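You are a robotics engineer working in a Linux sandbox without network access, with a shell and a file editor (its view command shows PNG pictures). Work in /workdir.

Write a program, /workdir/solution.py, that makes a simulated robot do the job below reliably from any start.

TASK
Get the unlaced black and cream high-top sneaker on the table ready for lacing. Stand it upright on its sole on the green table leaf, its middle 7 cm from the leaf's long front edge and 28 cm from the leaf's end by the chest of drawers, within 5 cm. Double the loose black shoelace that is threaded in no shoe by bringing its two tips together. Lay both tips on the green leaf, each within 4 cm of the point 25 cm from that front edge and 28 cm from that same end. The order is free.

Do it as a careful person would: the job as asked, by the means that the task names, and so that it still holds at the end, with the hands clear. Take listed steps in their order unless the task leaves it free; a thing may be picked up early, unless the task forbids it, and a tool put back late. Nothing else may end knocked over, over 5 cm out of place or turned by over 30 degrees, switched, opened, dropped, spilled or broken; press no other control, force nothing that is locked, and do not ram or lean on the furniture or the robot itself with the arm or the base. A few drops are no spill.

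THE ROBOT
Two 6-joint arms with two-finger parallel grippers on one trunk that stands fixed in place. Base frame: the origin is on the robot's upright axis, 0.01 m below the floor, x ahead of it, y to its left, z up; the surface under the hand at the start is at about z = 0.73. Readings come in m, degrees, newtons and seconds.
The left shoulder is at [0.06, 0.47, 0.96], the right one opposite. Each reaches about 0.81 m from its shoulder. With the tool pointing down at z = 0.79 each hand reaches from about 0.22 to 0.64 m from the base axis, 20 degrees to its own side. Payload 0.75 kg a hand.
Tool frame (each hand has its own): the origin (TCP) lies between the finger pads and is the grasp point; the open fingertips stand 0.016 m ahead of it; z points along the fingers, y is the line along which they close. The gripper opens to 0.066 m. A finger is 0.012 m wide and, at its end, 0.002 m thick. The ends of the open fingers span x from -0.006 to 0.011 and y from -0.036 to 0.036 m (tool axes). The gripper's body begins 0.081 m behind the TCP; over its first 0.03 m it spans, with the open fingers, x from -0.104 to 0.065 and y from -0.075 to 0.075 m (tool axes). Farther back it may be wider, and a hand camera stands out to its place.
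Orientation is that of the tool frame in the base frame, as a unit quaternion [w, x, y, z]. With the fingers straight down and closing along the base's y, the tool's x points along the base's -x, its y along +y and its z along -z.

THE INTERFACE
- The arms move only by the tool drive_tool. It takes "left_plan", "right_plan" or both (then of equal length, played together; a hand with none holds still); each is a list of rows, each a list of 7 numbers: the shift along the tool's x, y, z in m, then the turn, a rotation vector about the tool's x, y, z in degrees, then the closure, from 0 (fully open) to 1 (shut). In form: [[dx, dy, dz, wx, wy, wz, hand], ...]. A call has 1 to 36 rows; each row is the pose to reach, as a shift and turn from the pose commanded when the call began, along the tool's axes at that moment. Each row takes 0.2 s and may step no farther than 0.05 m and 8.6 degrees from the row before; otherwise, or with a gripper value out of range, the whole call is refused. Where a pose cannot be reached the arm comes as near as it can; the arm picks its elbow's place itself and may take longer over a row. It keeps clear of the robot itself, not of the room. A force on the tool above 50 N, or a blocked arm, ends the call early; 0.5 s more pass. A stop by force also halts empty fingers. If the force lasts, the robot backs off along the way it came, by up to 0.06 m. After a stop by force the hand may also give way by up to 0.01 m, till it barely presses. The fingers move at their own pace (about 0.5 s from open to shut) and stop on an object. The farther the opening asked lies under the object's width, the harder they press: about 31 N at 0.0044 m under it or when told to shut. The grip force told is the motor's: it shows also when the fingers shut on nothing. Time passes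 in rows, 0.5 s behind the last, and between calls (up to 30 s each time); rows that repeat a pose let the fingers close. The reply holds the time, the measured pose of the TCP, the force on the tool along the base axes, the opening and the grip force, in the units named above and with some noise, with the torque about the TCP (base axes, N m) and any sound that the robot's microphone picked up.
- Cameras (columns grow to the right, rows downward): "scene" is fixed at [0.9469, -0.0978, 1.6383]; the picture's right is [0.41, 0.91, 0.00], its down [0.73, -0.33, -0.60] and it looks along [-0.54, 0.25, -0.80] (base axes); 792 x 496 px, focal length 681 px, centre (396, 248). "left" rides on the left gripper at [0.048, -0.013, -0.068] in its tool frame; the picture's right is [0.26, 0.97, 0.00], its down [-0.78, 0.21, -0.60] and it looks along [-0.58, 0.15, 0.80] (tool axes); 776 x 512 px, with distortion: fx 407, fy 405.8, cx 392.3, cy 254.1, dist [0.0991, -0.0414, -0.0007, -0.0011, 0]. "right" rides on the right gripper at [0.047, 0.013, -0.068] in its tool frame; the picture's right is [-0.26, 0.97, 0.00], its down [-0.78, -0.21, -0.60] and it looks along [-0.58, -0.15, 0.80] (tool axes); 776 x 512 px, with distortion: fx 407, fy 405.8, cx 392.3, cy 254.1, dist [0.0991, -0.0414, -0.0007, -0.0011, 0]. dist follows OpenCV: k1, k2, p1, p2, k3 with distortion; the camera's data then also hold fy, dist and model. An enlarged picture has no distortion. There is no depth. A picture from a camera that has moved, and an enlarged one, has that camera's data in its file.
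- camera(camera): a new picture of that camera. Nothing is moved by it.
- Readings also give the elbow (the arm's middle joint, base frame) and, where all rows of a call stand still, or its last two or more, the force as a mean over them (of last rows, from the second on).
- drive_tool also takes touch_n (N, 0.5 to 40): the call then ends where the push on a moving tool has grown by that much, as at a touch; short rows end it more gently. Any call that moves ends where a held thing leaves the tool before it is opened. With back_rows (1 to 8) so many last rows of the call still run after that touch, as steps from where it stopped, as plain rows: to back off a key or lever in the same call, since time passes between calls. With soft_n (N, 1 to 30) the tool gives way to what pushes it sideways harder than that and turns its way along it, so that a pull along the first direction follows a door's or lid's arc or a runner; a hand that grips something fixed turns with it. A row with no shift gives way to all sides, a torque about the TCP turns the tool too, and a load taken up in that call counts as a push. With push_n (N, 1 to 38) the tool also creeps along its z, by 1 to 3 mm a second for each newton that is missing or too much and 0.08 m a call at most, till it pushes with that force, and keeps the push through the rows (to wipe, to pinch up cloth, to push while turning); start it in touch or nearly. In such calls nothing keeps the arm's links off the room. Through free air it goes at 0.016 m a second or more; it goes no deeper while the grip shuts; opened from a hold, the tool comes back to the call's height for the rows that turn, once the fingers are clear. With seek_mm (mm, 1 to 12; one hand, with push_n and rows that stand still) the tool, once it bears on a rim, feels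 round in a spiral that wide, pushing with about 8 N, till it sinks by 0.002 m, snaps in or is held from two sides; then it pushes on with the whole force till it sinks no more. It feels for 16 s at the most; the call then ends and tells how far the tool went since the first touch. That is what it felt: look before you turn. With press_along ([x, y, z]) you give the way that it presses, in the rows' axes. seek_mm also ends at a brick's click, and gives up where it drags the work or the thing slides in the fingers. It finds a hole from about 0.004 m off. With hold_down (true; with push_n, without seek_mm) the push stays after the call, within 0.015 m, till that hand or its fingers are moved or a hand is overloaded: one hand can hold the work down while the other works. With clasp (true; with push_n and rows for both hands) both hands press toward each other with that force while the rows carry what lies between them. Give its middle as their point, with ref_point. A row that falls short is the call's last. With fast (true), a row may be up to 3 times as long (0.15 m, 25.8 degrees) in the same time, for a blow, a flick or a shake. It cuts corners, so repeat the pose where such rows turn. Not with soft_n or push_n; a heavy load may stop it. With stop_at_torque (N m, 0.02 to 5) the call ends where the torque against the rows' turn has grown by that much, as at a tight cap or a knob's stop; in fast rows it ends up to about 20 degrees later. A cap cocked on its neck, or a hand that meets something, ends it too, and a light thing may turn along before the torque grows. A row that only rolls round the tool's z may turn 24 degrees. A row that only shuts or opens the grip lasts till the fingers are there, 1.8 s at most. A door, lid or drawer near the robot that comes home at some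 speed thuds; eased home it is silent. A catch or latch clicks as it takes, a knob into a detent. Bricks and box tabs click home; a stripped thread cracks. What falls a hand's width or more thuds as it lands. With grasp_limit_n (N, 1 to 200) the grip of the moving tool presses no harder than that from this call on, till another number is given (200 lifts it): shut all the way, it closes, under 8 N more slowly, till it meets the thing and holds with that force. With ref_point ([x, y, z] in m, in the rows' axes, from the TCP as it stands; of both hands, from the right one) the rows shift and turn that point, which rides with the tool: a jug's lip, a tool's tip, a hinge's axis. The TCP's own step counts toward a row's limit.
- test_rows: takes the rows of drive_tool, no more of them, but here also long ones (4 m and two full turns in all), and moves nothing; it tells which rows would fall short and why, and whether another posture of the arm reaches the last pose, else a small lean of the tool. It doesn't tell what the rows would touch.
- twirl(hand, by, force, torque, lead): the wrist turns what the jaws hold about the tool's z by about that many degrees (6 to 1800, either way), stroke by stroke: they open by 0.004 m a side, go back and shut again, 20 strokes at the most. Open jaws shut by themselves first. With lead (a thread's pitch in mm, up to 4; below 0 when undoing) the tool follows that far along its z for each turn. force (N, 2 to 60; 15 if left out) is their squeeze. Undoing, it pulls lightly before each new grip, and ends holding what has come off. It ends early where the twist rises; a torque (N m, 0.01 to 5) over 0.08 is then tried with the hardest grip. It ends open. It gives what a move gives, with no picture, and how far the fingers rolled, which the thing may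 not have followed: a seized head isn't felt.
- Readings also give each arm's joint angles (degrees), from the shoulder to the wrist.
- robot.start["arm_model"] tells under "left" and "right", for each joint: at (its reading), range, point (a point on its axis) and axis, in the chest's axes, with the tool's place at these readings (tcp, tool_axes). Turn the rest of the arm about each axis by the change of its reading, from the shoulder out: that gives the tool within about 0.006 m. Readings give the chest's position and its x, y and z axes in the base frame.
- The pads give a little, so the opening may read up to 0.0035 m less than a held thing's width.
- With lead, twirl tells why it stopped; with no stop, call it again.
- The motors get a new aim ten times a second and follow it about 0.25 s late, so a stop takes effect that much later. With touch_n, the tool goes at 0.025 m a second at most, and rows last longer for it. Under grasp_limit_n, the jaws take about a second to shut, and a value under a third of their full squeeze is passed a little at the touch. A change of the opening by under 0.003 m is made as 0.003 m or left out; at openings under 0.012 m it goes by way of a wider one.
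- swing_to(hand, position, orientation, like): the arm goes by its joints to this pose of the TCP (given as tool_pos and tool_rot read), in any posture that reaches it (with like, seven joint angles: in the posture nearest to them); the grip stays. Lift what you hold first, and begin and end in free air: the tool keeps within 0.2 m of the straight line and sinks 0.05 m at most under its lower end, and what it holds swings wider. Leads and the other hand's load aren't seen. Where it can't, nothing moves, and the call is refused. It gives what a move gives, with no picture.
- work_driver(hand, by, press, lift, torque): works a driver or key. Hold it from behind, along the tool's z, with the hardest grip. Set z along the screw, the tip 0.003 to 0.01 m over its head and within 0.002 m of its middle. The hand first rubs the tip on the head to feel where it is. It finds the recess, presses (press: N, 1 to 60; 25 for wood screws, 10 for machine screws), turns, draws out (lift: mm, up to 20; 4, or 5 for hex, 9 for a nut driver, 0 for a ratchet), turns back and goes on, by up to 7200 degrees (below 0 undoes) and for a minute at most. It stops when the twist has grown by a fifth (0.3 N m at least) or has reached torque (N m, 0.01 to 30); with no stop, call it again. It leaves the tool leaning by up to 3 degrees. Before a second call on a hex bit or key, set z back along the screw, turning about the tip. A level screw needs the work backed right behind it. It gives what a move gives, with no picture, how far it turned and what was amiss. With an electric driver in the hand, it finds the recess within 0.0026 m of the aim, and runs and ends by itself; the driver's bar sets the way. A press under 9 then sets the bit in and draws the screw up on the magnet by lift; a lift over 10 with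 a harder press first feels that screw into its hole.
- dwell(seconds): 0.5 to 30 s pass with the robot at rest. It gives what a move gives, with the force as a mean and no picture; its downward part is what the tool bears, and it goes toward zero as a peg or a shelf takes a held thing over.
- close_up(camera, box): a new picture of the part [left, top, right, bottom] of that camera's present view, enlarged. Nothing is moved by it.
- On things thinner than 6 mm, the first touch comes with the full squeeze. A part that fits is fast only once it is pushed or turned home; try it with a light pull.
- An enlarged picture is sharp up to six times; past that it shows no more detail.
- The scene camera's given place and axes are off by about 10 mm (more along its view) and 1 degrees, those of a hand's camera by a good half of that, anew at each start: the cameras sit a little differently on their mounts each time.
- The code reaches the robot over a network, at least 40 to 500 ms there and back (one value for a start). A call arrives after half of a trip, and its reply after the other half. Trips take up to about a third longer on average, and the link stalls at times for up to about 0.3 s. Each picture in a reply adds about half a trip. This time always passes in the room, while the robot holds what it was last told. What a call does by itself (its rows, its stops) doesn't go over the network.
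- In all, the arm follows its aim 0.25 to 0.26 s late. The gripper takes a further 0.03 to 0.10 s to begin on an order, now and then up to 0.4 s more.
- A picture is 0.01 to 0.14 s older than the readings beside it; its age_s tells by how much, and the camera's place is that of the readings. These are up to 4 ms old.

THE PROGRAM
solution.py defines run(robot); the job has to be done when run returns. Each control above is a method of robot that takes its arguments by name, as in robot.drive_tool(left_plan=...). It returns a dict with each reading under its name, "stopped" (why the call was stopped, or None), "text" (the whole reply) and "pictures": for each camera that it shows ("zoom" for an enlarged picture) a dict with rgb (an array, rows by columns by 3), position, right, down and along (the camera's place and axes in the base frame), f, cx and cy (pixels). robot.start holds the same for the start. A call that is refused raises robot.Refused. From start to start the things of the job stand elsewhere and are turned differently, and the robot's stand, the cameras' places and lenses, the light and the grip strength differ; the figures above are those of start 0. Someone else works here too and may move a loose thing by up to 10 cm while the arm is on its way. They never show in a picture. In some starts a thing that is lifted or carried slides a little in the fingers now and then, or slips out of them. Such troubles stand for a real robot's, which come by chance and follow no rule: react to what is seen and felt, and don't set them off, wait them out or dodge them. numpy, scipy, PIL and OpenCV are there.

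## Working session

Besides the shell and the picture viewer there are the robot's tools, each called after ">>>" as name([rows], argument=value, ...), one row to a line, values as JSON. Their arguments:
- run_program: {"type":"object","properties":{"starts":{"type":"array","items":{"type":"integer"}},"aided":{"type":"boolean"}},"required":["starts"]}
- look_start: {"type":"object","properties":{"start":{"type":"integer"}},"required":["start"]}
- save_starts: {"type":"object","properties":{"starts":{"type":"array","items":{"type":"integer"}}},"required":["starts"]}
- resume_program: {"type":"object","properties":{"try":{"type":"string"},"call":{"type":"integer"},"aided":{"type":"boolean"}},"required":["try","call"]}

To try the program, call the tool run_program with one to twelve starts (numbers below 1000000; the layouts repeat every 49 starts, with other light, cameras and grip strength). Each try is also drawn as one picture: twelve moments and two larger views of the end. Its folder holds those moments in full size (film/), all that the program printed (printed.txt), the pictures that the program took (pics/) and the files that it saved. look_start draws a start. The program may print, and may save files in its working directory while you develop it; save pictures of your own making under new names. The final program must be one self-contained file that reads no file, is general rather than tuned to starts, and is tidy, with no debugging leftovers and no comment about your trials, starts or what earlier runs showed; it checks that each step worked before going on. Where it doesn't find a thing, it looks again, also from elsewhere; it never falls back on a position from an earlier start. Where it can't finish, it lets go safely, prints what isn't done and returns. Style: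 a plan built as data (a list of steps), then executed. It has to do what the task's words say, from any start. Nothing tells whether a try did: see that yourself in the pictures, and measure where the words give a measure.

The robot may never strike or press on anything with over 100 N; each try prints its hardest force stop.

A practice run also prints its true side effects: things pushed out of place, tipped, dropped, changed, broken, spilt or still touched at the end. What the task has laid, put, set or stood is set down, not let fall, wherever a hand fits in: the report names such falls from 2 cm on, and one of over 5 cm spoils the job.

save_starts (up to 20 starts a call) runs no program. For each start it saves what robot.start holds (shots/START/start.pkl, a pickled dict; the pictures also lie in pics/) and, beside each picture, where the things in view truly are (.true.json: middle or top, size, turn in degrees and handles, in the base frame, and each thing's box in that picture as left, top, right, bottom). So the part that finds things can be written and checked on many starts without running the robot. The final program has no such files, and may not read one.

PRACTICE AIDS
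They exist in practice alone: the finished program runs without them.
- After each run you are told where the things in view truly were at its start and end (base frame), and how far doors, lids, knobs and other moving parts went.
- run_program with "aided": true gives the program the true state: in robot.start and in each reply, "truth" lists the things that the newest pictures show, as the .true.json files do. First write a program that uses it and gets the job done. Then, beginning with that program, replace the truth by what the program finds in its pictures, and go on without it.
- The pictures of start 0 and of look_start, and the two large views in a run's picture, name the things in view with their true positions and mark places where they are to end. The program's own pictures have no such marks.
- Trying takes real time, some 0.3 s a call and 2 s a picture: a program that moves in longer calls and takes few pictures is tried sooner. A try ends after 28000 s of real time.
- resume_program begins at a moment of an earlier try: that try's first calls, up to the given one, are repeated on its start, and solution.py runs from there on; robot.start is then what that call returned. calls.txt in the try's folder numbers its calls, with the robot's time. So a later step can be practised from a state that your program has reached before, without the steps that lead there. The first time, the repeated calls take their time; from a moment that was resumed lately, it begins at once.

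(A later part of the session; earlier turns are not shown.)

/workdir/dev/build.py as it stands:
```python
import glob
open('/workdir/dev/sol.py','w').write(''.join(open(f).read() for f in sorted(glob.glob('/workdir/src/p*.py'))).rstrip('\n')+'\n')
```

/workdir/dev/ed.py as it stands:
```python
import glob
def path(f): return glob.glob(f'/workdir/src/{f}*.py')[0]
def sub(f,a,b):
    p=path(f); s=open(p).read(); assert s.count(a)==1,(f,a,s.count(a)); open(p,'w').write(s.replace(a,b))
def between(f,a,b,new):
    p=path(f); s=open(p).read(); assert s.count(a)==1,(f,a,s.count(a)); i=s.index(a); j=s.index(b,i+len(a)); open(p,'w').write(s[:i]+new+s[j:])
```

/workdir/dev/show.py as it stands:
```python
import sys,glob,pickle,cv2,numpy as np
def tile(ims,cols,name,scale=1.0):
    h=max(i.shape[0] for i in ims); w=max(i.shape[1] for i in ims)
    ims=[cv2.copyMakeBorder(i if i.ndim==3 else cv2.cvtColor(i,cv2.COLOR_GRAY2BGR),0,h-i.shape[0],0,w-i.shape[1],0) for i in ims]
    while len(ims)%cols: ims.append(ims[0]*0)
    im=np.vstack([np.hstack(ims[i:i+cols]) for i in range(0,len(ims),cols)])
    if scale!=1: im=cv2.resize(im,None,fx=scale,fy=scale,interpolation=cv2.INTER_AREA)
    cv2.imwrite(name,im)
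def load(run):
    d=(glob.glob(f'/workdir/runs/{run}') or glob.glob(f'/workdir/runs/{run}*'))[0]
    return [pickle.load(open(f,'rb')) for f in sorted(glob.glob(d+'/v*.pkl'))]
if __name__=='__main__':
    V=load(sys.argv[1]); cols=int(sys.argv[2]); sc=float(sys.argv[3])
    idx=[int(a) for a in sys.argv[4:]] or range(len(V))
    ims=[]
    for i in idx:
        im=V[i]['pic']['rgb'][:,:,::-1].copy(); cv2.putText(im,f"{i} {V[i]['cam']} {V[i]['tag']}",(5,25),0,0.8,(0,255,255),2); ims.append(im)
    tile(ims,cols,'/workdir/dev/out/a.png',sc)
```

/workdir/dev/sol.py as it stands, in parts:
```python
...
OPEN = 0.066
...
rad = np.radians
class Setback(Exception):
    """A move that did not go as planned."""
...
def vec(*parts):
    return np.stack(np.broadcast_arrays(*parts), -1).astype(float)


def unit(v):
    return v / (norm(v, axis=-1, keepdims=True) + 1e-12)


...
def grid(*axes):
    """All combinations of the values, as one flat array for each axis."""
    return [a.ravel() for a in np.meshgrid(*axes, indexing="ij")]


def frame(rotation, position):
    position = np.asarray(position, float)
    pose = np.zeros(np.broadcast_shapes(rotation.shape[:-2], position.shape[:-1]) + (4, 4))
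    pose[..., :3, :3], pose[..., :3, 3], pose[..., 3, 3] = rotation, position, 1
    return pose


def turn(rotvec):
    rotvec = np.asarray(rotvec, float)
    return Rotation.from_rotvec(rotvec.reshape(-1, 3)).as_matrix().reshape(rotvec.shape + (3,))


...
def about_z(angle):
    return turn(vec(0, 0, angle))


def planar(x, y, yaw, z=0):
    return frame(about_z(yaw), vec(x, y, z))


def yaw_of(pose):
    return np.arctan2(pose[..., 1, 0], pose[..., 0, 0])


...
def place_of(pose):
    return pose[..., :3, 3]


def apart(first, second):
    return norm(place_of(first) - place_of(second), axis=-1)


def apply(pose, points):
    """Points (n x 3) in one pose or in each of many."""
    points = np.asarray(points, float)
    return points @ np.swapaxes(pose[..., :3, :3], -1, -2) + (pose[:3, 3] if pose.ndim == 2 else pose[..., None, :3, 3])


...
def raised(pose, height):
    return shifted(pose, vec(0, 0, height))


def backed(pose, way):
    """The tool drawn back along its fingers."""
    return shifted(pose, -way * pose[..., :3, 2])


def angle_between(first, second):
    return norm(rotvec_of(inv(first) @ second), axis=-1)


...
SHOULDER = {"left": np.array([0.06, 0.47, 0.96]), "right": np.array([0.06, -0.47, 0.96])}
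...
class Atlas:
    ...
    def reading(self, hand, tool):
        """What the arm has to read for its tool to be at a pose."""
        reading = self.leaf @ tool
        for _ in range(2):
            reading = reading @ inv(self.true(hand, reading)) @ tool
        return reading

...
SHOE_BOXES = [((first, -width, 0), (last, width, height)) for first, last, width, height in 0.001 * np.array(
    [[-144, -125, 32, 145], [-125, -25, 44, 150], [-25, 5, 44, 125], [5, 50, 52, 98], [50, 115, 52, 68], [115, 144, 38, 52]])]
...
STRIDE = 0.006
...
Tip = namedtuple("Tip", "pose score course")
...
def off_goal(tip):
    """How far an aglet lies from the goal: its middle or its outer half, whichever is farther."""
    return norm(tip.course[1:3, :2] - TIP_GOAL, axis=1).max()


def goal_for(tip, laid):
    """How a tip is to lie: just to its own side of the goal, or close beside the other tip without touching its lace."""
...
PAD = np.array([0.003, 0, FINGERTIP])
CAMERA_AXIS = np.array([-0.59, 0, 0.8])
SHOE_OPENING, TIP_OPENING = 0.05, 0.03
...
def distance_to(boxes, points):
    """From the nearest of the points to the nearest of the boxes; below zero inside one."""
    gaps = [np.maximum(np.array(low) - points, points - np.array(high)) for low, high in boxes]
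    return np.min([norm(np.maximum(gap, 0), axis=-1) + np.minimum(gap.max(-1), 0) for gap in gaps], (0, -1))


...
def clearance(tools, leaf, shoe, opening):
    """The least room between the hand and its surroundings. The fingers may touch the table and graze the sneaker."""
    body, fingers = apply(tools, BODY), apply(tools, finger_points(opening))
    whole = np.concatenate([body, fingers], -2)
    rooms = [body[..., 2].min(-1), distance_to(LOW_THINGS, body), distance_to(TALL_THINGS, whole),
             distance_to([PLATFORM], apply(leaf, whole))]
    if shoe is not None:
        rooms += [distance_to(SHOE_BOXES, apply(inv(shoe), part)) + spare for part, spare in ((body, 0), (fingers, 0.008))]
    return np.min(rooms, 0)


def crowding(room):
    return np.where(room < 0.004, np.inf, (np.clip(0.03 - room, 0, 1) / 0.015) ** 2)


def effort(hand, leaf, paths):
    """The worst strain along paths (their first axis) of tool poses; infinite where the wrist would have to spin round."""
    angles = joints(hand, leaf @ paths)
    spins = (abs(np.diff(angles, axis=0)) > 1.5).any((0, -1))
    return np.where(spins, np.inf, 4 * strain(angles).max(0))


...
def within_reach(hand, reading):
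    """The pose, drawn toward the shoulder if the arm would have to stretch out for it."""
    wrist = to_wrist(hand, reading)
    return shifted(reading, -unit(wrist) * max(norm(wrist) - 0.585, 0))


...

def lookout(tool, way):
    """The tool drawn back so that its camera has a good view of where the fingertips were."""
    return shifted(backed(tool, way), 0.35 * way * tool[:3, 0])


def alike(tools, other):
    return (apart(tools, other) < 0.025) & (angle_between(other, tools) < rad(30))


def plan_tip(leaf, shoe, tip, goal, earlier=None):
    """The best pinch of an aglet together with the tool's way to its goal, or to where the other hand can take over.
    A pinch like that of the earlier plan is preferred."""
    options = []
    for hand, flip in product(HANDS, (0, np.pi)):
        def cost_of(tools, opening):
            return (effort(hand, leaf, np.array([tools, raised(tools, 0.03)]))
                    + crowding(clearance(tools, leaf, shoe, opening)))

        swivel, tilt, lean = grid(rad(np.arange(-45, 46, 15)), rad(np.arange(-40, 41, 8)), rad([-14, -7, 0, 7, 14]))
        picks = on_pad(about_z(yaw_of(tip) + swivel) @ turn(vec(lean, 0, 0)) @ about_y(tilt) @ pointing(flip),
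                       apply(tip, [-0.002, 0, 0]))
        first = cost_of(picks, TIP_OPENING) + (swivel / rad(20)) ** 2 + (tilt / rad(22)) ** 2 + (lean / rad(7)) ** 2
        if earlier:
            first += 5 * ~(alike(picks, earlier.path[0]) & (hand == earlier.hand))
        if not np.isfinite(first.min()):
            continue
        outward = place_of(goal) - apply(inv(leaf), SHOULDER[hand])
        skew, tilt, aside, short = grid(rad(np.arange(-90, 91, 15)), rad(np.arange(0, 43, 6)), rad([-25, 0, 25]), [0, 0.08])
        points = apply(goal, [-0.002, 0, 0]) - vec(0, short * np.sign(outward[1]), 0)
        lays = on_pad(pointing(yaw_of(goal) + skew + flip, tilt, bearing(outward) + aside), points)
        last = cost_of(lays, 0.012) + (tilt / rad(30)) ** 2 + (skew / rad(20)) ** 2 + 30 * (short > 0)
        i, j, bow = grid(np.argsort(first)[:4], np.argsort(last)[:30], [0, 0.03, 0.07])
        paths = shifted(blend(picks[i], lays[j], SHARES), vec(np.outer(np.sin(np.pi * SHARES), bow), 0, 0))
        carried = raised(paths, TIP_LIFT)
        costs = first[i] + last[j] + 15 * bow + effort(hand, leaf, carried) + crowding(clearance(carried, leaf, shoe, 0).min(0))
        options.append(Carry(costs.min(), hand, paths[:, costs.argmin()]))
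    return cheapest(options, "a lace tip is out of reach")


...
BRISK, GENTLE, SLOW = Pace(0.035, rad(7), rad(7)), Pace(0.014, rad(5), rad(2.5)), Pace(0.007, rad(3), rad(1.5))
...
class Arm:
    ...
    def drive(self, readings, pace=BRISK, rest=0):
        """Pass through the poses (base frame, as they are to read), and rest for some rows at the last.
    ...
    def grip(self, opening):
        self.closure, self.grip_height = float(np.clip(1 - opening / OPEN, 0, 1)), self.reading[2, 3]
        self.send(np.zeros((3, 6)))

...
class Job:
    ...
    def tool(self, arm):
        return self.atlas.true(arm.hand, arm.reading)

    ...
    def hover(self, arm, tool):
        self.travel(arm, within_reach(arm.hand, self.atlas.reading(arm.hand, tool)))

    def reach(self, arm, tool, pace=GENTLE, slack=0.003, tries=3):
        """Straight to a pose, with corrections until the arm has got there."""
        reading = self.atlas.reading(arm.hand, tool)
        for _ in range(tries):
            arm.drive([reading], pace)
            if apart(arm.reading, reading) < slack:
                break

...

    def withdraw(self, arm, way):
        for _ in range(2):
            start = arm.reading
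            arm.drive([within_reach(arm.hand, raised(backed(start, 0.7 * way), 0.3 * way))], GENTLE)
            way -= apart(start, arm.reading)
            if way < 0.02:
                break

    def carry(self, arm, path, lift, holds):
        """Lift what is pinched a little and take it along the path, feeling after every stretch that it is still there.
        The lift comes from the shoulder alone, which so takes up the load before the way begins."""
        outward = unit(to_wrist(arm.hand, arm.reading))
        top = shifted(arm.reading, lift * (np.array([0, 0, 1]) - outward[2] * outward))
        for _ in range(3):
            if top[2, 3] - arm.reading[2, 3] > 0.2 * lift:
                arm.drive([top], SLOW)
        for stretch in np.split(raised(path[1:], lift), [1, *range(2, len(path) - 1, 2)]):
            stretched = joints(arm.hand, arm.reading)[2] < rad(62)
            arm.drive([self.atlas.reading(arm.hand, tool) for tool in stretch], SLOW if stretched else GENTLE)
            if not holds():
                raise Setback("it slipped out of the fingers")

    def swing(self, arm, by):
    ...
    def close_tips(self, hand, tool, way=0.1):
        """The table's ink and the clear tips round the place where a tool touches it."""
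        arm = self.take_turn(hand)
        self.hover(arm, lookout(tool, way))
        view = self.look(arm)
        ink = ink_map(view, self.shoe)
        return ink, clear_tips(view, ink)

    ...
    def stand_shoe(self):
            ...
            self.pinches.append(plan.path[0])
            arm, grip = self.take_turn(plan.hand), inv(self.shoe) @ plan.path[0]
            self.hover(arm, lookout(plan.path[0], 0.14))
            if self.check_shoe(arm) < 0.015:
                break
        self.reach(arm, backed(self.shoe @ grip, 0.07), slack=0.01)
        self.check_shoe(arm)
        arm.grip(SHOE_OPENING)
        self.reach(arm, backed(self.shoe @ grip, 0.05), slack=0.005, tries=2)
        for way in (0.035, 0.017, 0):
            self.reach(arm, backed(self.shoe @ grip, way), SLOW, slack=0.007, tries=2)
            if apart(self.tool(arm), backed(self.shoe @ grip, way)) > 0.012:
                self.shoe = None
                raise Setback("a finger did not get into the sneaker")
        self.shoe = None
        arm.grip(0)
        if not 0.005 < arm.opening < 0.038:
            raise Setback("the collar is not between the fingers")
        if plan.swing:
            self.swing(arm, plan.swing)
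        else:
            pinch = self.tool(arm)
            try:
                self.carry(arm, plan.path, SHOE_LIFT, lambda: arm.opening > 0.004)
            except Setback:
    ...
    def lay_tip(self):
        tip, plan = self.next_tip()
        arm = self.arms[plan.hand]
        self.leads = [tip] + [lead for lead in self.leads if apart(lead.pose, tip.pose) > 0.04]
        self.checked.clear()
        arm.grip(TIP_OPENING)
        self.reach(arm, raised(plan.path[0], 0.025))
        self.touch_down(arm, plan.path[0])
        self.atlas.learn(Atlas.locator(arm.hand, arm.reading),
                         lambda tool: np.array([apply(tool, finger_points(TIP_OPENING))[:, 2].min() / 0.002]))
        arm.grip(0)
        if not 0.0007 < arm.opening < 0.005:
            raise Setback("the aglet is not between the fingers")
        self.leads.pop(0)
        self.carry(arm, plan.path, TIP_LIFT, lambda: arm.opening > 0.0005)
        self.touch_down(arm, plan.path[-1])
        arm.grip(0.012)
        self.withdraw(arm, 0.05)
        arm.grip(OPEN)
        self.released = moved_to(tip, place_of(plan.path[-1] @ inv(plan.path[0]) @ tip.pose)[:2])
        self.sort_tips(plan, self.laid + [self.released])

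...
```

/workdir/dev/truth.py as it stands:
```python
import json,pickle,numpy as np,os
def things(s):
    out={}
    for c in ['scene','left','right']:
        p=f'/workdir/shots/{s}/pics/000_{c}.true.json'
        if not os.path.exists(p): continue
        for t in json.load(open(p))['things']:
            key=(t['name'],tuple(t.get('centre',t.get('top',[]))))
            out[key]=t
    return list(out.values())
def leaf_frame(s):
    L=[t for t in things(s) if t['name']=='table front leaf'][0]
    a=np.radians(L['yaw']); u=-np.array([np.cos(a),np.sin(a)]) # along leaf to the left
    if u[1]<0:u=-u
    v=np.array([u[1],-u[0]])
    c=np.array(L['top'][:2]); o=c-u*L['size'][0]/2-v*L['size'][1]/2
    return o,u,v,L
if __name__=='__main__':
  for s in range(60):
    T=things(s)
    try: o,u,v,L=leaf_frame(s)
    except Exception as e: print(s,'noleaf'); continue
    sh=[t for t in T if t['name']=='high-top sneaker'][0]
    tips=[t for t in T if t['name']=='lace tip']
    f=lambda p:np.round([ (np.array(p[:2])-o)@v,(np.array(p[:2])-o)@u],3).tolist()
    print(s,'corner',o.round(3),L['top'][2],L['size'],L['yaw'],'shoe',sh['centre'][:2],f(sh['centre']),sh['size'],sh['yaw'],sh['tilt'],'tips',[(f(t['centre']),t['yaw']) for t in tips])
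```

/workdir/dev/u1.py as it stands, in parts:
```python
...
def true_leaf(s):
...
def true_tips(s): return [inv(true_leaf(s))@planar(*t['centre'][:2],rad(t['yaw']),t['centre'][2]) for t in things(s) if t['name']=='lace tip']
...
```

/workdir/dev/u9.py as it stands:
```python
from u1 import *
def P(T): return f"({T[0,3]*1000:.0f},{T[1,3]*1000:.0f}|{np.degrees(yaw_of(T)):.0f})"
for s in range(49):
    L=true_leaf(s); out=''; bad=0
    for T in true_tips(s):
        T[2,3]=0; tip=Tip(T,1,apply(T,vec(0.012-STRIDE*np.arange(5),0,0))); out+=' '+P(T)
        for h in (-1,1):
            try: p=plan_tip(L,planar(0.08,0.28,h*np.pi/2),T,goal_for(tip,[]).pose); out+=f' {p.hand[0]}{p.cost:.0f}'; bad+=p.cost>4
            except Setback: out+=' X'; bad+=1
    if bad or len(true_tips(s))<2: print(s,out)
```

```bash
cd /workdir/dev; cp -r ../src src_v5; OMP_NUM_THREADS=1 python3 u9.py > /tmp/u9_old.txt; cat > /tmp/e.py <<'E'
from ed import *
between('p4','def lookout(tool, way):','def alike(','''def plan_look(leaf, shoe, hand, tool, way):
    """A pose drawn back from the tool's by about a way, clear of everything, with a steep view of where the fingertips were."""
    righted, roll, back = grid([0, 0.3, 0.6, 0.9], rad(np.arange(-150, 151, 15)), way + np.array([0, 0.03, 0.06, 0.1]))
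    turned = frame(turn(np.outer(righted, np.cross(tool[:3, 2], [0, 0, -1]))) @ tool[:3, :3] @ about_z(roll), place_of(tool))
    poses = lookout(turned, back)
    askance = np.arccos(unit(apply(poses, [CAMERA_PLACE])[:, 0] - place_of(tool))[:, 2])
    costs = (angle_between(tool, poses) / rad(45)) ** 2 + (askance / rad(36)) ** 4 + ((back - way) / 0.04) ** 2
    costs += np.minimum(effort(hand, leaf, poses[None]), 20) + crowding(clearance(poses, leaf, shoe, OPEN) - 0.01)
    return poses[costs.argmin()] if np.isfinite(costs.min()) else raised(tool, way)


''')
sub('p4','def plan_look(','''def lookout(tool, way):
    """The tool drawn back so that its camera has a good view of where the fingertips were."""
    return tool @ planar(0.35 * way, 0, 0, -way)


def plan_look(''')
sub('p4','CAMERA_AXIS = np.array([-0.59, 0, 0.8])','CAMERA_PLACE, CAMERA_AXIS = np.array([0.047, 0, -0.068]), np.array([-0.59, 0, 0.8])')
sub('p4','((body, 0), (fingers, 0.008))','((body, -0.008), (fingers, 0.008))')
sub('p4','''        skew, tilt, aside, short = grid(rad(np.arange(-90, 91, 15)), rad(np.arange(0, 43, 6)), rad([-25, 0, 25]), [0, 0.08])
''','''        skew, tilt, aside, short = grid(rad(np.arange(-90, 91, 15)), rad(np.arange(0, 43, 6)), rad([-25, 0, 25]),
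                                        [0, 0.08] if apart(tip, goal) > 0.12 else [0])
''')
sub('p4','30 * (short > 0)','7 * (short > 0)')

between('p6','    def withdraw(self, arm, way):','    def carry(','''    def withdraw(self, arm, way):
        """Straight up from the table, but out of the sneaker mostly along the fingers."""
        along = 0.7 * (self.tool(arm)[2, 3] > 0.08)
        for _ in range(2):
            start = arm.reading
            arm.drive([within_reach(arm.hand, raised(backed(start, along * way), (1 - along) * way))], GENTLE)
            way -= apart(start, arm.reading)
            if way < 0.02:
                break

    def straddle(self, arm, pinch):
        """Slide the open fingers over the collar's wall, giving up if one of them lands on it."""
        self.reach(arm, backed(pinch, 0.05), slack=0.005, tries=2)
        free_force = arm.force
        for way, most in product((0.035, 0.021, 0.009, 0), (np.inf, 0.012)):
            if most == np.inf or lag > 0.007:
                self.reach(arm, backed(pinch, way), SLOW, tries=1)
                lag, push = apart(self.tool(arm), backed(pinch, way)), (free_force - arm.force) @ arm.reading[:3, 2]
                if lag > (0.006 if push > 9 else most):
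                    raise Setback("a finger did not get into the sneaker")

''')
between('p6','''        for way, most in product((0.035''','    def carry(','''        for way in (0.035, 0.021, 0.009, 0):
            for most in (0.025, 0.012):
                self.reach(arm, backed(pinch, way), SLOW, tries=1)
                lag, push = apart(self.tool(arm), backed(pinch, way)), (free_force - arm.force) @ arm.reading[:3, 2]
                if lag < 0.0065:
                    break
                if push > 9 or lag > most:
                    raise Setback("a finger did not get into the sneaker")

''')
between('p6','''        self.reach(arm, backed(self.shoe @ grip, 0.05), slack=0.005, tries=2)''','''        arm.grip(0)
        if not 0.005''','''        pinch, self.shoe = self.shoe @ grip, None
        self.straddle(arm, pinch)
''')
sub('p6','self.hover(arm, lookout(tool, way))','self.hover(arm, plan_look(self.atlas.leaf, self.shoe, hand, tool, way))')
sub('p6','''        self.leads = [tip] + [lead for lead in self.leads if apart(lead.pose, tip.pose) > 0.04]
        self.checked.clear()
        arm.grip(TIP_OPENING)
''','''        self.leads = [lead for lead in self.leads if apart(lead.pose, tip.pose) > 0.04]
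        self.checked.clear()
        if off_goal(tip) < 0.022 and all(apart(tip.pose, other.pose) < 0.027 for other in self.laid):
            return self.laid.append(tip)
        self.leads.insert(0, tip)
        arm.grip(TIP_OPENING)
        self.hover(arm, raised(plan.path[0], 0.06))
''')
E
PYTHONPATH=. python3 /tmp/e.py; python3 build.py; OMP_NUM_THREADS=1 python3 u9.py > /tmp/u9_new.txt; wc -l /tmp/u9_*.txt; cat /tmp/u9_new.txt
```

```text
  9 /tmp/u9_new.txt
  9 /tmp/u9_old.txt
 18 total
9  (264,514|-60) l0 l0
12  (261,79|174) r1 r0
16  (273,74|27) r7 r7
17  (225,160|-94) r13 X (730,860|-155) X X
19  (218,526|81) l0 l0 (222,46|107) r7 r7
29  (154,52|177) r1 r2 (373,887|-158) X X
30  (216,428|-61) l2 l1
31  (249,399|-125) l1 l2
45 
```

```bash
cd /workdir/dev; cat /tmp/u9_old.txt; cat > u10.py <<'E'
from u1 import *
import time
def P(T): return f"({T[0,3]*1000:.0f},{T[1,3]*1000:.0f},{T[2,3]*1000:.0f}|{np.degrees(yaw_of(T)):.0f} t{np.degrees(np.arccos(-T[2,2]-1e-9)):.0f})"
def ask(T,tool): return np.degrees(np.arccos(unit(apply(T,CAMERA_PLACE)-place_of(tool))[2]))
for s in range(49):
    L=true_leaf(s)
    for T in true_tips(s):
        T[2,3]=0; tip=Tip(T,1,apply(T,vec(0.012-STRIDE*np.arange(5),0,0)))
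        for h in (-1,1):
            shoe=planar(0.08,0.28,h*np.pi/2)
            try: p=plan_tip(L,shoe,T,goal_for(tip,[]).pose)
            except Setback: continue
            out='';bad=0
            for t in (p.path[0],p.path[-1]):
                k=plan_look(L,shoe,p.hand,t,0.1); a=ask(k,t); r=clearance(k,L,shoe,OPEN); e=effort(p.hand,L,k[None])
                out+=f" {P(t)} r{clearance(t,L,shoe,0.03)*1000:.0f} -> d{np.degrees(angle_between(t,k)):.0f} z{k[2,3]*1000:.0f} ask{a:.0f} room{r*1000:.0f} e{e:.0f};"; bad+=a>36 or r<0.03 or e>2 or angle_between(t,k)>0.3
            if bad: print(s,h,p.hand[0],out)
E
OMP_NUM_THREADS=1 python3 u10.py; python3 -c "
from u1 import *
L=true_leaf(17); print(apply(inv(L),SHOULDER['right']),apply(inv(L),SHOULDER['left']))"
```

```text
9  (264,514|-60) l0 l0
12  (261,79|174) r0 r0
16  (273,74|27) r5 r5
17  (225,160|-94) r8 r21 (730,860|-155) X X
19  (218,526|81) l0 l0 (222,46|107) r5 r5
29  (154,52|177) r0 r1 (373,887|-158) X X
30  (216,428|-61) l1 l0
31  (249,399|-125) l1 l1
45 
0 1 r  (281,122,16|130 t0) r76 -> d15 z116 ask26 room55 e0; (250,259,15|119 t30) r18 -> d17 z119 ask11 room34 e0;
4 1 r  (191,22,16|136 t8) r73 -> d0 z120 ask18 room66 e0; (250,268,16|-162 t12) r36 -> d32 z116 ask27 room36 e0;
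7 1 l  (193,518,16|-86 t0) r53 -> d0 z116 ask26 room88 e0; (248,291,17|173 t12) r28 -> d18 z116 ask27 room44 e0;
11 1 r  (291,115,17|169 t8) r67 -> d7 z116 ask27 room69 e0; (252,261,15|137 t24) r24 -> d17 z117 ask19 room29 e0;
13 1 r  (255,42,16|111 t0) r76 -> d0 z116 ask26 room70 e0; (250,268,17|-161 t12) r36 -> d32 z116 ask27 room38 e0;
14 -1 r  (268,54,16|174 t0) r76 -> d0 z116 ask26 room127 e0; (250,263,17|-153 t30) r26 -> d23 z110 ask34 room56 e0;
14 1 r  (268,54,16|174 t0) r76 -> d0 z116 ask26 room71 e0; (249,264,17|-138 t30) r23 -> d23 z137 ask35 room34 e0;
15 -1 l  (188,513,16|-113 t0) r39 -> d30 z116 ask26 room45 e0; (251,290,16|172 t6) r39 -> d5 z116 ask26 room32 e0;
16 -1 r  (272,73,17|-153 t8) r67 -> d7 z116 ask27 room128 e0; (247,261,17|-121 t42) r10 -> d38 z103 ask42 room53 e0;
16 1 r  (274,74,16|-153 t0) r76 -> d0 z116 ask26 room75 e0; (247,261,17|-101 t42) r14 -> d27 z101 ask44 room32 e0;
17 -1 r  (220,154,15|74 t25) r11 -> d0 z120 ask7 room62 e0; (245,267,18|-170 t24) r4 -> d20 z110 ask36 room32 e0;
19 -1 r  (222,47,16|-73 t0) r39 -> d0 z116 ask26 room128 e0; (246,261,17|-78 t42) r10 -> d23 z101 ask44 room75 e0;
19 1 r  (222,47,16|-73 t0) r28 -> d0 z116 ask26 room73 e0; (247,261,17|-97 t42) r11 -> d27 z127 ask43 room45 e0;
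23 1 r  (251,80,16|138 t0) r68 -> d0 z116 ask26 room43 e0; (250,259,15|117 t30) r20 -> d17 z120 ask9 room36 e0;
27 -1 r  (252,51,16|119 t0) r76 -> d0 z116 ask26 room116 e0; (250,265,16|-161 t24) r30 -> d20 z113 ask30 room48 e0;
27 1 r  (252,51,16|119 t0) r76 -> d0 z116 ask26 room59 e0; (250,265,16|-161 t24) r36 -> d20 z142 ask29 room38 e0;
32 -1 r  (272,19,16|-113 t0) r76 -> d0 z116 ask26 room80 e0; (248,262,18|-98 t36) r19 -> d20 z104 ask42 room73 e0;
32 1 r  (272,19,16|-113 t0) r76 -> d0 z116 ask26 room80 e0; (248,262,18|-98 t36) r21 -> d25 z105 ask41 room42 e0;
34 -1 l  (270,384,16|-124 t0) r53 -> d15 z116 ask26 room49 e0; (249,293,17|140 t18) r25 -> d22 z116 ask28 room41 e0;
35 -1 r  (231,123,16|-151 t0) r32 -> d0 z116 ask26 room71 e0; (252,260,14|144 t30) r26 -> d17 z116 ask19 room51 e0;
35 1 r  (231,123,16|-151 t0) r28 -> d0 z116 ask26 room39 e0; (252,260,14|144 t30) r29 -> d31 z118 ask14 room34 e0;
37 -1 l  (281,454,17|-140 t8) r52 -> d7 z116 ask27 room57 e0; (248,296,17|148 t30) r18 -> d26 z144 ask29 room45 e0;
37 1 l  (281,454,17|-140 t8) r52 -> d7 z116 ask27 room112 e0; (248,296,17|148 t30) r17 -> d23 z110 ask36 room52 e0;
39 -1 l  (227,578,16|-100 t0) r42 -> d0 z116 ask26 room88 e0; (250,296,16|-93 t6) r31 -> d30 z118 ask23 room42 e0;
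39 1 l  (227,578,16|-100 t0) r42 -> d0 z116 ask26 room133 e0; (249,295,16|-93 t6) r29 -> d30 z116 ask25 room35 e0;
40 -1 l  (232,384,16|-149 t8) r34 -> d0 z120 ask18 room39 e0; (250,292,17|152 t12) r34 -> d18 z116 ask27 room32 e0;
40 -1 r  (218,118,16|131 t8) r32 -> d0 z120 ask18 room80 e0; (251,264,16|102 t6) r27 -> d30 z118 ask23 room36 e0;
42 -1 l  (259,418,16|-137 t0) r52 -> d0 z116 ask26 room41 e0; (250,292,17|148 t12) r31 -> d18 z116 ask27 room35 e0;
42 1 r  (193,60,16|-178 t8) r36 -> d0 z120 ask18 room54 e0; (250,268,17|-141 t12) r28 -> d18 z116 ask27 room41 e0;
44 -1 l  (262,482,16|-125 t0) r33 -> d0 z116 ask26 room55 e0; (250,292,17|155 t12) r32 -> d18 z116 ask27 room31 e0;
47 -1 l  (256,478,16|-167 t0) r40 -> d0 z116 ask26 room45 e0; (249,295,17|141 t24) r24 -> d21 z145 ask28 room49 e0;
47 1 l  (256,478,16|-167 t0) r40 -> d0 z116 ask26 room109 e0; (249,295,17|141 t24) r21 -> d20 z112 ask33 room54 e0;
[-0.4  0.2  0.2] [0.2 0.9 0.2]
```

```bash
cd /workdir/dev; cat > /tmp/e.py <<'E'
from ed import *
sub('p4','''        rooms += [distance_to(SHOE_BOXES, apply(inv(shoe), part)) + spare for part, spare in ((body, -0.008), (fingers, 0.008))]
''','''        to_body, to_fingers = [distance_to(SHOE_BOXES, apply(inv(shoe), part)) for part in (body, fingers)]
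        rooms += [0.002 + 0.65 * to_body, 0.008 + to_fingers]
''')
E
PYTHONPATH=. python3 /tmp/e.py; python3 build.py; OMP_NUM_THREADS=1 python3 u9.py; grep -n "def stand_shoe" -A45 sol.py
```

```text
9  (264,514|-60) l0 l0
12  (261,79|174) r1 r1
16  (273,74|27) r6 r6
17  (225,160|-94) r9 r22 (730,860|-155) X X
19  (218,526|81) l0 l0 (222,46|107) r6 r6
29  (154,52|177) r1 r2 (373,887|-158) X X
30  (216,428|-61) l2 l1
31  (249,399|-125) l2 l2
45 
1266:    def stand_shoe(self):
1267-        self.checked.clear()
1268-        for wider in (False, True):
1269-            if self.shoe is None:
1270-                self.overview(wider)
1271-        if self.shoe is None:
1272-            raise Setback("the sneaker is not to be seen upright on the table")
1273-        if self.shoe_stands():
1274-            return
1275-        for _ in range(2):
1276-            plan = plan_shoe(self.atlas.leaf, self.shoe, self.lace, self.strength, self.pinches)
1277-            self.pinches.append(plan.path[0])
1278-            arm, grip = self.take_turn(plan.hand), inv(self.shoe) @ plan.path[0]
1279-            self.hover(arm, lookout(plan.path[0], 0.14))
1280-            if self.check_shoe(arm) < 0.015:
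1281-                break
1282-        self.reach(arm, backed(self.shoe @ grip, 0.07), slack=0.01)
1283-        self.check_shoe(arm)
1284-        arm.grip(SHOE_OPENING)
1285-        pinch, self.shoe = self.shoe @ grip, None
1286-        self.straddle(arm, pinch)
1287-        arm.grip(0)
1288-        if not 0.005 < arm.opening < 0.038:
1289-            raise Setback("the collar is not between the fingers")
1290-        if plan.swing:
1291-            self.swing(arm, plan.swing)
1292-        else:
1293-            pinch = self.tool(arm)
1294-            try:
1295-                self.carry(arm, plan.path, SHOE_LIFT, lambda: arm.opening > 0.004)
1296-            except Setback:
1297-                self.strength -= 0.5 * (arm.opening > 0.004)
1298-                raise
1299-            self.touch_down(arm, raised(plan.path[-1], pinch[2, 3] - plan.path[-1, 2, 3]))
1300-        arm.grip(SHOE_OPENING)
1301-        self.withdraw(arm, 0.09)
1302-        arm.grip(OPEN)
1303-        self.overview()
1304-
1305-    def shoe_stands(self):
1306-        return self.shoe is not None and norm(self.shoe[:2, 3] - SHOE_GOAL) < 0.04 and self.shoe[0, 3] > 0.052
1307-
1308-    # ---- the lace
1309-
1310-    def is_laid(self, tip):
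1311-        return any(apart(tip.pose, other.pose) < 0.01 for other in self.laid)
```

```bash
cd /workdir/dev; OMP_NUM_THREADS=1 python3 c11.py 028 | cut -c1-170; cat c11.py
```

```text
028:16  pinch x-134 y6 z114 yaw84 ht5 o21>20 lift 29 centre 35 tilt 3 14s
028:16  pinch x-123 y-4 z111 yaw-90 ht5 o25>23 lift 32 centre 33 tilt 2 13s
028:27  pinch x-123 y1 z114 yaw89 ht5 o23>21 lift 29 centre 38 tilt 5 18s
028:29  pinch x-120 y-5 z112 yaw-90 ht5 o25>24 lift 34 centre 36 tilt 2 16s
028:26  pinch x-119 y-11 z117 yaw-82 ht5 o29>25 lift 26 centre 32 tilt 5 13s
028:19  pinch x-118 y-2 z114 yaw89 ht5 o27>26 lift 28 centre 30 tilt 3 13s
028:20  pinch x-117 y-5 z115 yaw89 ht5 o28>22 lift 28 centre 34 tilt 2 16s
028:33  pinch x-114 y1 z114 yaw-86 ht5 o28>26 lift 29 centre 36 tilt 3 16s
028:32  pinch x-93 y30 z123 yaw6 ht8 o13>15 lift 29 centre 3 tilt 3 28s
028:15  pinch x-80 y34 z121 yaw8 ht7 o12>10 lift 39 centre 54 tilt 13 19s
028:25  pinch x-77 y21 z123 yaw-7 ht13 o13>11 lift 34 centre 22 tilt 13 24s
028:23  pinch x-76 y-36 z121 yaw-1 ht8 o13>12 lift 28 centre 14 tilt 9 21s
028:22  pinch x-66 y28 z121 yaw-8 ht8 o10>10 lift 27 centre 23 tilt 4 21s
import sys,glob,re,numpy as np
def P(s): return [float(a) for a in re.match(r'\((.*),(.*),(.*)\|(.*)\)',s).groups()]
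rows=[]
for d in sorted(sum([glob.glob(f'/workdir/runs/{a}*/') for a in sys.argv[1:]],[])):
    for l in open(d+'diag.txt'):
        t,l=l.strip().split('] ',1); w=l.split(); tt=float(t.split()[1][:-1])
        if w[0]=='plan_shoe' and w[1]!='SETBACK': ht=w[4]
        if w[0]=='grip' and w[1]!='SETBACK': g=P(w[3]); t0=tt; o=float(w[2])*1000
        if w[0]=='carried': c=P(w[1])
        if w[0]=='peek' and len(w)>3:
            s=P(w[2].split('t')[0]); tilt=float(w[2].split('t')[1])
            if w[1]=='pinch':
                a=np.radians(s[3]); dx,dy=g[0]-s[0],g[1]-s[1]; rel=(dx*np.cos(a)+dy*np.sin(a),-dx*np.sin(a)+dy*np.cos(a),g[2],(g[3]-s[3]+90)%180-90); s0=s
            elif w[1]=='carried': rows.append((rel[0],f"{d.split('/')[-2].replace('_start',':'):7} pinch x{rel[0]:.0f} y{rel[1]:.0f} z{rel[2]:.0f} yaw{rel[3]:.0f} ht{ht} o{o:.0f}>{w[3][1:3]} lift {c[2]-g[2]:.0f} centre {s[2]-76:.0f} tilt {tilt:.0f} {tt-t0:.0f}s"))
for r in sorted(rows): print(r[1])
```

>>> run_program(starts=[16,30,31,34,37,38,39,40,42,43,44,46], aided=true)

```text
start 16: the program ran to its end; ended at 411 s after 241 calls; force stops 0; side effects: none; picture: runs/029_start16/film.png
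truly, at the start (base frame, m): high-top sneaker middle [0.54, 0.059, 0.802], turned 32.0 degrees; table front leaf top [0.32, 0.415, 0.726], turned -84.0 degrees; lace tip middle [0.497, -0.093, 0.727], turned 33.0 degrees; left-foot high-top tongue middle [0.544, 0.061, 0.815], turned to -0.5 degrees (shut -14.0, open 5.0); brass wire brush middle [0.597, 0.464, 0.739], turned 17.0 degrees; brass wire brush middle [0.602, 0.446, 0.73], turned 14.0 degrees; scrubbing brush middle [0.592, 0.506, 0.743], turned 15.0 degrees; steel wire brush middle [0.597, 0.48, 0.73], turned 16.0 degrees; toothbrush middle [0.564, 0.55, 0.765], turned 16.0 degrees; shoelace middle [0.644, 0.206, 0.727]; plastic tub middle [0.586, 0.591, 0.748], turned -80.0 degrees
truly, at the end (base frame, m): high-top sneaker middle [0.283, 0.091, 0.802], turned 98.0 degrees; table front leaf top [0.32, 0.415, 0.726], turned -84.0 degrees; lace tip middle [0.447, 0.111, 0.727], turned -125.0 degrees; lace tip middle [0.456, 0.103, 0.727], turned -130.0 degrees; left-foot high-top tongue middle [0.283, 0.093, 0.813], turned to -2.2 degrees (shut -14.0, open 5.0)
truly, parts that move: left-foot high-top tongue turns from -14 (shut) to 5 (open) degrees: -0.5 at the start, -2.2 to -0.5 on the way, -2.2 at the end
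Done.

start 30: the program ran to its end; ended at 353 s after 177 calls; force stops 0; side effects: none; picture: runs/029_start30/film.png
truly, at the start (base frame, m): high-top sneaker middle [0.494, -0.038, 0.804], turned -149.0 degrees; table front leaf top [0.336, 0.321, 0.728], turned -90.0 degrees; lace tip middle [0.402, 0.152, 0.729], turned -61.0 degrees; left-foot high-top tongue middle [0.491, -0.04, 0.817], turned to -0.6 degrees (shut -14.0, open 5.0); brass wire brush middle [0.617, 0.342, 0.741], turned 11.0 degrees; brass wire brush middle [0.621, 0.324, 0.732], turned 8.0 degrees; scrubbing brush middle [0.616, 0.385, 0.745], turned 9.0 degrees; steel wire brush middle [0.619, 0.359, 0.732], turned 10.0 degrees; shoelace middle [0.625, 0.068, 0.73]; toothbrush middle [0.593, 0.432, 0.767], turned 10.0 degrees; plastic tub middle [0.618, 0.469, 0.75], turned -86.0 degrees; tin lid middle [0.74, -0.057, 0.733], turned -90.0 degrees; tin lid middle [0.765, -0.194, 0.743], turned -110.0 degrees; shoe wax tin middle [0.765, -0.194, 0.736], turned -110.0 degrees
truly, at the end (base frame, m): high-top sneaker middle [0.267, 0.003, 0.804], turned -88.0 degrees; table front leaf top [0.336, 0.321, 0.728], turned -90.0 degrees; lace tip middle [0.426, 0.01, 0.729], turned -41.0 degrees; lace tip middle [0.434, -0.01, 0.729], turned -141.0 degrees
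truly, parts that move: left-foot high-top tongue turns from -14 (shut) to 5 (open) degrees: -0.6 at the start, -3 to -0.6 on the way, -3 at the end
Done.

start 31: the program ran to its end; ended at 236 s after 132 calls; force stops 0; side effects: none; picture: runs/029_start31/film.png
truly, at the start (base frame, m): high-top sneaker middle [0.577, -0.118, 0.8], turned -4.0 degrees; table front leaf top [0.386, 0.275, 0.724], turned -94.0 degrees; lace tip middle [0.471, 0.07, 0.726], turned -129.0 degrees; left-foot high-top tongue middle [0.58, -0.118, 0.813], turned to -0.5 degrees (shut -14.0, open 5.0); shoelace middle [0.646, 0.041, 0.726]; tin lid middle [0.771, -0.273, 0.739], turned -114.0 degrees; shoe wax tin middle [0.771, -0.273, 0.733], turned -114.0 degrees; brass wire brush middle [0.669, 0.255, 0.729], turned 4.0 degrees; brass wire brush middle [0.667, 0.273, 0.738], turned 6.0 degrees
truly, at the end (base frame, m): high-top sneaker middle [0.285, -0.028, 0.8], turned 88.0 degrees; table front leaf top [0.386, 0.275, 0.724], turned -94.0 degrees; lace tip middle [0.456, -0.056, 0.726], turned -117.0 degrees; lace tip middle [0.462, -0.067, 0.726], turned 80.0 degrees
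truly, parts that move: left-foot high-top tongue turns from -14 (shut) to 5 (open) degrees: -0.5 at the start, -2.1 to -0.5 on the way, -2.1 at the end
Done.

start 34: the program ran to its end; ended at 255 s after 140 calls; force stops 0; side effects: none; picture: runs/029_start34/film.png
truly, at the start (base frame, m): high-top sneaker middle [0.509, -0.151, 0.8], turned 44.0 degrees; table front leaf top [0.363, 0.283, 0.724], turned -96.0 degrees; lace tip middle [0.459, 0.057, 0.726], turned 50.0 degrees; lace tip middle [0.359, -0.284, 0.726], turned 95.0 degrees; left-foot high-top tongue middle [0.511, -0.148, 0.813], turned to -0.6 degrees (shut -14.0, open 5.0); shoelace middle [0.638, -0.027, 0.726]; tin lid middle [0.735, -0.274, 0.739], turned -116.0 degrees; shoe wax tin middle [0.735, -0.274, 0.733], turned -116.0 degrees
truly, at the end (base frame, m): high-top sneaker middle [0.256, -0.018, 0.8], turned 82.0 degrees; table front leaf top [0.363, 0.283, 0.724], turned -96.0 degrees; lace tip middle [0.446, -0.028, 0.726], turned 131.0 degrees; lace tip middle [0.44, -0.052, 0.726], turned 40.0 degrees
truly, parts that move: left-foot high-top tongue turns from -14 (shut) to 5 (open) degrees: -0.6 at the start, -2.1 to -0.6 on the way, -2.1 at the end
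Done.

start 37: the program ran to its end; ended at 361 s after 204 calls; force stops 0; side effects: hightop was dropped, not set down; high-top sneaker was let fall 7 cm into its place; picture: runs/029_start37/film.png
truly, at the start (base frame, m): high-top sneaker middle [0.574, -0.218, 0.789], turned -93.0 degrees; table front leaf top [0.402, 0.284, 0.713], turned -95.0 degrees; lace tip middle [0.521, 0.13, 0.714], turned 35.0 degrees; lace tip middle [0.467, -0.259, 0.714], turned 124.0 degrees; left-foot high-top tongue middle [0.574, -0.221, 0.802], turned to -0.6 degrees (shut -14.0, open 5.0); shoelace middle [0.659, 0.011, 0.715]; brass wire brush middle [0.686, 0.263, 0.717], turned 3.0 degrees; brass wire brush middle [0.684, 0.281, 0.726], turned 6.0 degrees; steel wire brush middle [0.687, 0.297, 0.717], turned 5.0 degrees; scrubbing brush middle [0.686, 0.323, 0.73], turned 4.0 degrees; toothbrush middle [0.668, 0.372, 0.752], turned 5.0 degrees; tin lid middle [0.785, -0.266, 0.728], turned -115.0 degrees; shoe wax tin middle [0.785, -0.266, 0.721], turned -115.0 degrees; tin lid middle [0.772, -0.127, 0.718], turned -95.0 degrees
truly, at the end (base frame, m): high-top sneaker middle [0.297, -0.033, 0.789], turned -98.0 degrees; table front leaf top [0.402, 0.284, 0.713], turned -95.0 degrees; lace tip middle [0.487, -0.026, 0.716], turned 132.0 degrees; lace tip middle [0.48, -0.051, 0.714], turned 177.0 degrees
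truly, parts that move: left-foot high-top tongue turns from -14 (shut) to 5 (open) degrees: -0.6 at the start, -5.3 to -0.6 on the way, -5.3 at the end
Done.

start 38: the program ran to its end; ended at 278 s after 144 calls; force stops 0; side effects: none; picture: runs/029_start38/film.png
truly, at the start (base frame, m): high-top sneaker middle [0.592, -0.107, 0.796], turned 84.0 degrees; table front leaf top [0.357, 0.306, 0.72], turned -92.0 degrees; lace tip middle [0.422, 0.209, 0.721], turned -73.0 degrees; lace tip middle [0.44, -0.267, 0.721], turned -129.0 degrees; left-foot high-top tongue middle [0.592, -0.103, 0.809], turned to -0.6 degrees (shut -14.0, open 5.0); shoelace middle [0.429, -0.007, 0.722]
truly, at the end (base frame, m): high-top sneaker middle [0.279, -0.004, 0.796], turned 80.0 degrees; table front leaf top [0.357, 0.306, 0.72], turned -92.0 degrees; lace tip middle [0.45, -0.035, 0.726], turned 54.0 degrees
truly, parts that move: left-foot high-top tongue turns from -14 (shut) to 5 (open) degrees: -0.6 at the start, -1.4 to -0.6 on the way, -1.4 at the end
Done.

start 39: the program ran to its end; ended at 226 s after 133 calls; force stops 0; side effects: none; picture: runs/029_start39/film.png
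truly, at the start (base frame, m): high-top sneaker middle [0.598, 0.084, 0.806], turned -68.0 degrees; table front leaf top [0.372, 0.348, 0.73], turned -87.0 degrees; lace tip middle [0.449, 0.328, 0.731], turned -97.0 degrees; lace tip middle [0.473, -0.155, 0.731], turned 128.0 degrees; left-foot high-top tongue middle [0.599, 0.081, 0.819], turned to -0.5 degrees (shut -14.0, open 5.0)
truly, at the end (base frame, m): high-top sneaker middle [0.316, 0.022, 0.805], turned -87.0 degrees; table front leaf top [0.372, 0.348, 0.73], turned -87.0 degrees; lace tip middle [0.484, 0.04, 0.731], turned -62.0 degrees; lace tip middle [0.493, 0.029, 0.731], turned 64.0 degrees
truly, parts that move: left-foot high-top tongue turns from -14 (shut) to 5 (open) degrees: -0.5 at the start, -0.8 to -0.5 on the way, -0.8 at the end
Done.

start 40: the program ran to its end; ended at 330 s after 175 calls; force stops 0; side effects: none; picture: runs/029_start40/film.png
truly, at the start (base frame, m): high-top sneaker middle [0.589, -0.099, 0.795], turned 88.0 degrees; table front leaf top [0.372, 0.313, 0.72], turned -93.0 degrees; lace tip middle [0.44, 0.094, 0.721], turned 28.0 degrees; lace tip middle [0.41, -0.164, 0.721], turned 128.0 degrees; left-foot high-top tongue middle [0.59, -0.095, 0.808], turned to -0.6 degrees (shut -14.0, open 5.0)
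truly, at the end (base frame, m): high-top sneaker middle [0.261, -0.001, 0.795], turned -98.0 degrees; table front leaf top [0.372, 0.313, 0.72], turned -93.0 degrees; lace tip middle [0.466, 0.003, 0.721], turned 126.0 degrees; lace tip middle [0.448, 0.002, 0.721], turned -126.0 degrees
truly, parts that move: left-foot high-top tongue turns from -14 (shut) to 5 (open) degrees: -0.6 at the start, -2 to -0.6 on the way, -2 at the end; small spray bottle trigger turns from 0 (shut) to 20 (open) degrees: -0 at the start, -0 to -0 on the way, -0 at the end
Done.

start 42: the program ran to its end; ended at 322 s after 174 calls; force stops 0; side effects: none; picture: runs/029_start42/film.png
truly, at the start (base frame, m): high-top sneaker middle [0.544, 0.037, 0.789], turned 67.0 degrees; table front leaf top [0.361, 0.332, 0.713], turned -92.0 degrees; lace tip middle [0.463, 0.148, 0.715], turned 41.0 degrees; lace tip middle [0.382, -0.207, 0.715], turned 0.0 degrees; left-foot high-top tongue middle [0.545, 0.04, 0.802], turned to -0.6 degrees (shut -14.0, open 5.0); shoelace middle [0.624, 0.053, 0.715]; brass wire brush middle [0.645, 0.323, 0.718], turned 6.0 degrees; brass wire brush middle [0.643, 0.341, 0.727], turned 8.0 degrees; steel wire brush middle [0.646, 0.358, 0.718], turned 7.0 degrees; scrubbing brush middle [0.643, 0.384, 0.731], turned 7.0 degrees; toothbrush middle [0.623, 0.432, 0.752], turned 8.0 degrees
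truly, at the end (base frame, m): high-top sneaker middle [0.282, 0.013, 0.789], turned 87.0 degrees; table front leaf top [0.361, 0.332, 0.713], turned -92.0 degrees; lace tip middle [0.46, 0.025, 0.715], turned 170.0 degrees; lace tip middle [0.449, 0.004, 0.715], turned -135.0 degrees
truly, parts that move: left-foot high-top tongue turns from -14 (shut) to 5 (open) degrees: -0.6 at the start, -1.8 to -0.6 on the way, -1.8 at the end
Done.

start 43: the program ran to its end; ended at 244 s after 138 calls; force stops 0; side effects: none; picture: runs/029_start43/film.png
truly, at the start (base frame, m): high-top sneaker middle [0.525, 0.055, 0.804], turned -82.0 degrees; table front leaf top [0.268, 0.386, 0.728], turned -84.0 degrees; lace tip middle [0.355, 0.385, 0.73], turned -178.0 degrees; lace tip middle [0.421, -0.081, 0.73], turned -104.0 degrees; left-foot high-top tongue middle [0.526, 0.051, 0.817], turned to -0.6 degrees (shut -14.0, open 5.0); brass wire brush middle [0.545, 0.436, 0.742], turned 17.0 degrees; brass wire brush middle [0.55, 0.418, 0.733], turned 14.0 degrees; scrubbing brush middle [0.539, 0.478, 0.746], turned 15.0 degrees; steel wire brush middle [0.545, 0.452, 0.733], turned 16.0 degrees; toothbrush middle [0.512, 0.522, 0.767], turned 16.0 degrees; shoelace middle [0.618, 0.183, 0.73]; plastic tub middle [0.533, 0.563, 0.751], turned -80.0 degrees
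truly, at the end (base frame, m): high-top sneaker middle [0.242, 0.064, 0.804], turned -85.0 degrees; table front leaf top [0.268, 0.386, 0.728], turned -84.0 degrees; lace tip middle [0.396, 0.089, 0.73], turned -114.0 degrees; lace tip middle [0.396, 0.077, 0.73], turned -159.0 degrees
truly, parts that move: left-foot high-top tongue turns from -14 (shut) to 5 (open) degrees: -0.6 at the start, -1.3 to -0.6 on the way, -1.3 at the end
Done.

start 44: the program ran to its end; ended at 290 s after 171 calls; force stops 0; side effects: none; picture: runs/029_start44/film.png
truly, at the start (base frame, m): high-top sneaker middle [0.527, -0.065, 0.794], turned 81.0 degrees; table front leaf top [0.383, 0.334, 0.718], turned -96.0 degrees; lace tip middle [0.482, 0.207, 0.72], turned 49.0 degrees; lace tip middle [0.371, -0.228, 0.72], turned -168.0 degrees; left-foot high-top tongue middle [0.527, -0.061, 0.807], turned to -0.6 degrees (shut -14.0, open 5.0); shoelace middle [0.648, 0.047, 0.72]
truly, at the end (base frame, m): high-top sneaker middle [0.283, 0.036, 0.794], turned 83.0 degrees; table front leaf top [0.383, 0.334, 0.718], turned -96.0 degrees; lace tip middle [0.456, 0.021, 0.72], turned 150.0 degrees; lace tip middle [0.45, -0.006, 0.72], turned 112.0 degrees
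truly, parts that move: left-foot high-top tongue turns from -14 (shut) to 5 (open) degrees: -0.6 at the start, -1.7 to -0.6 on the way, -1.7 at the end
Done.

start 46: the program ran to its end; ended at 328 s after 168 calls; force stops 0; side effects: none; picture: runs/029_start46/film.png
truly, at the start (base frame, m): high-top sneaker middle [0.559, 0.106, 0.795], turned -107.0 degrees; table front leaf top [0.336, 0.371, 0.719], turned -92.0 degrees; lace tip middle [0.388, 0.312, 0.721], turned 141.0 degrees; lace tip middle [0.453, -0.045, 0.721], turned 41.0 degrees; left-foot high-top tongue middle [0.558, 0.102, 0.808], turned to -0.6 degrees (shut -14.0, open 5.0); brass wire brush middle [0.617, 0.383, 0.733], turned 9.0 degrees; brass wire brush middle [0.62, 0.365, 0.724], turned 6.0 degrees; steel wire brush middle [0.62, 0.399, 0.724], turned 8.0 degrees; scrubbing brush middle [0.618, 0.426, 0.737], turned 7.0 degrees; shoelace middle [0.659, 0.142, 0.721]; toothbrush middle [0.596, 0.473, 0.758], turned 8.0 degrees; tin lid middle [0.727, -0.02, 0.725], turned -92.0 degrees; tin lid middle [0.747, -0.158, 0.734], turned -112.0 degrees; shoe wax tin middle [0.747, -0.158, 0.728], turned -112.0 degrees; plastic tub middle [0.623, 0.51, 0.742], turned -88.0 degrees; shoe wax tin middle [0.733, 0.063, 0.728], turned -82.0 degrees
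truly, at the end (base frame, m): high-top sneaker middle [0.246, 0.038, 0.795], turned 93.0 degrees; table front leaf top [0.336, 0.371, 0.719], turned -92.0 degrees; lace tip middle [0.422, 0.058, 0.721], turned -141.0 degrees; lace tip middle [0.429, 0.041, 0.721], turned 28.0 degrees
truly, parts that move: left-foot high-top tongue turns from -14 (shut) to 5 (open) degrees: -0.6 at the start, -2.4 to -0.6 on the way, -2.4 at the end
Done.
```

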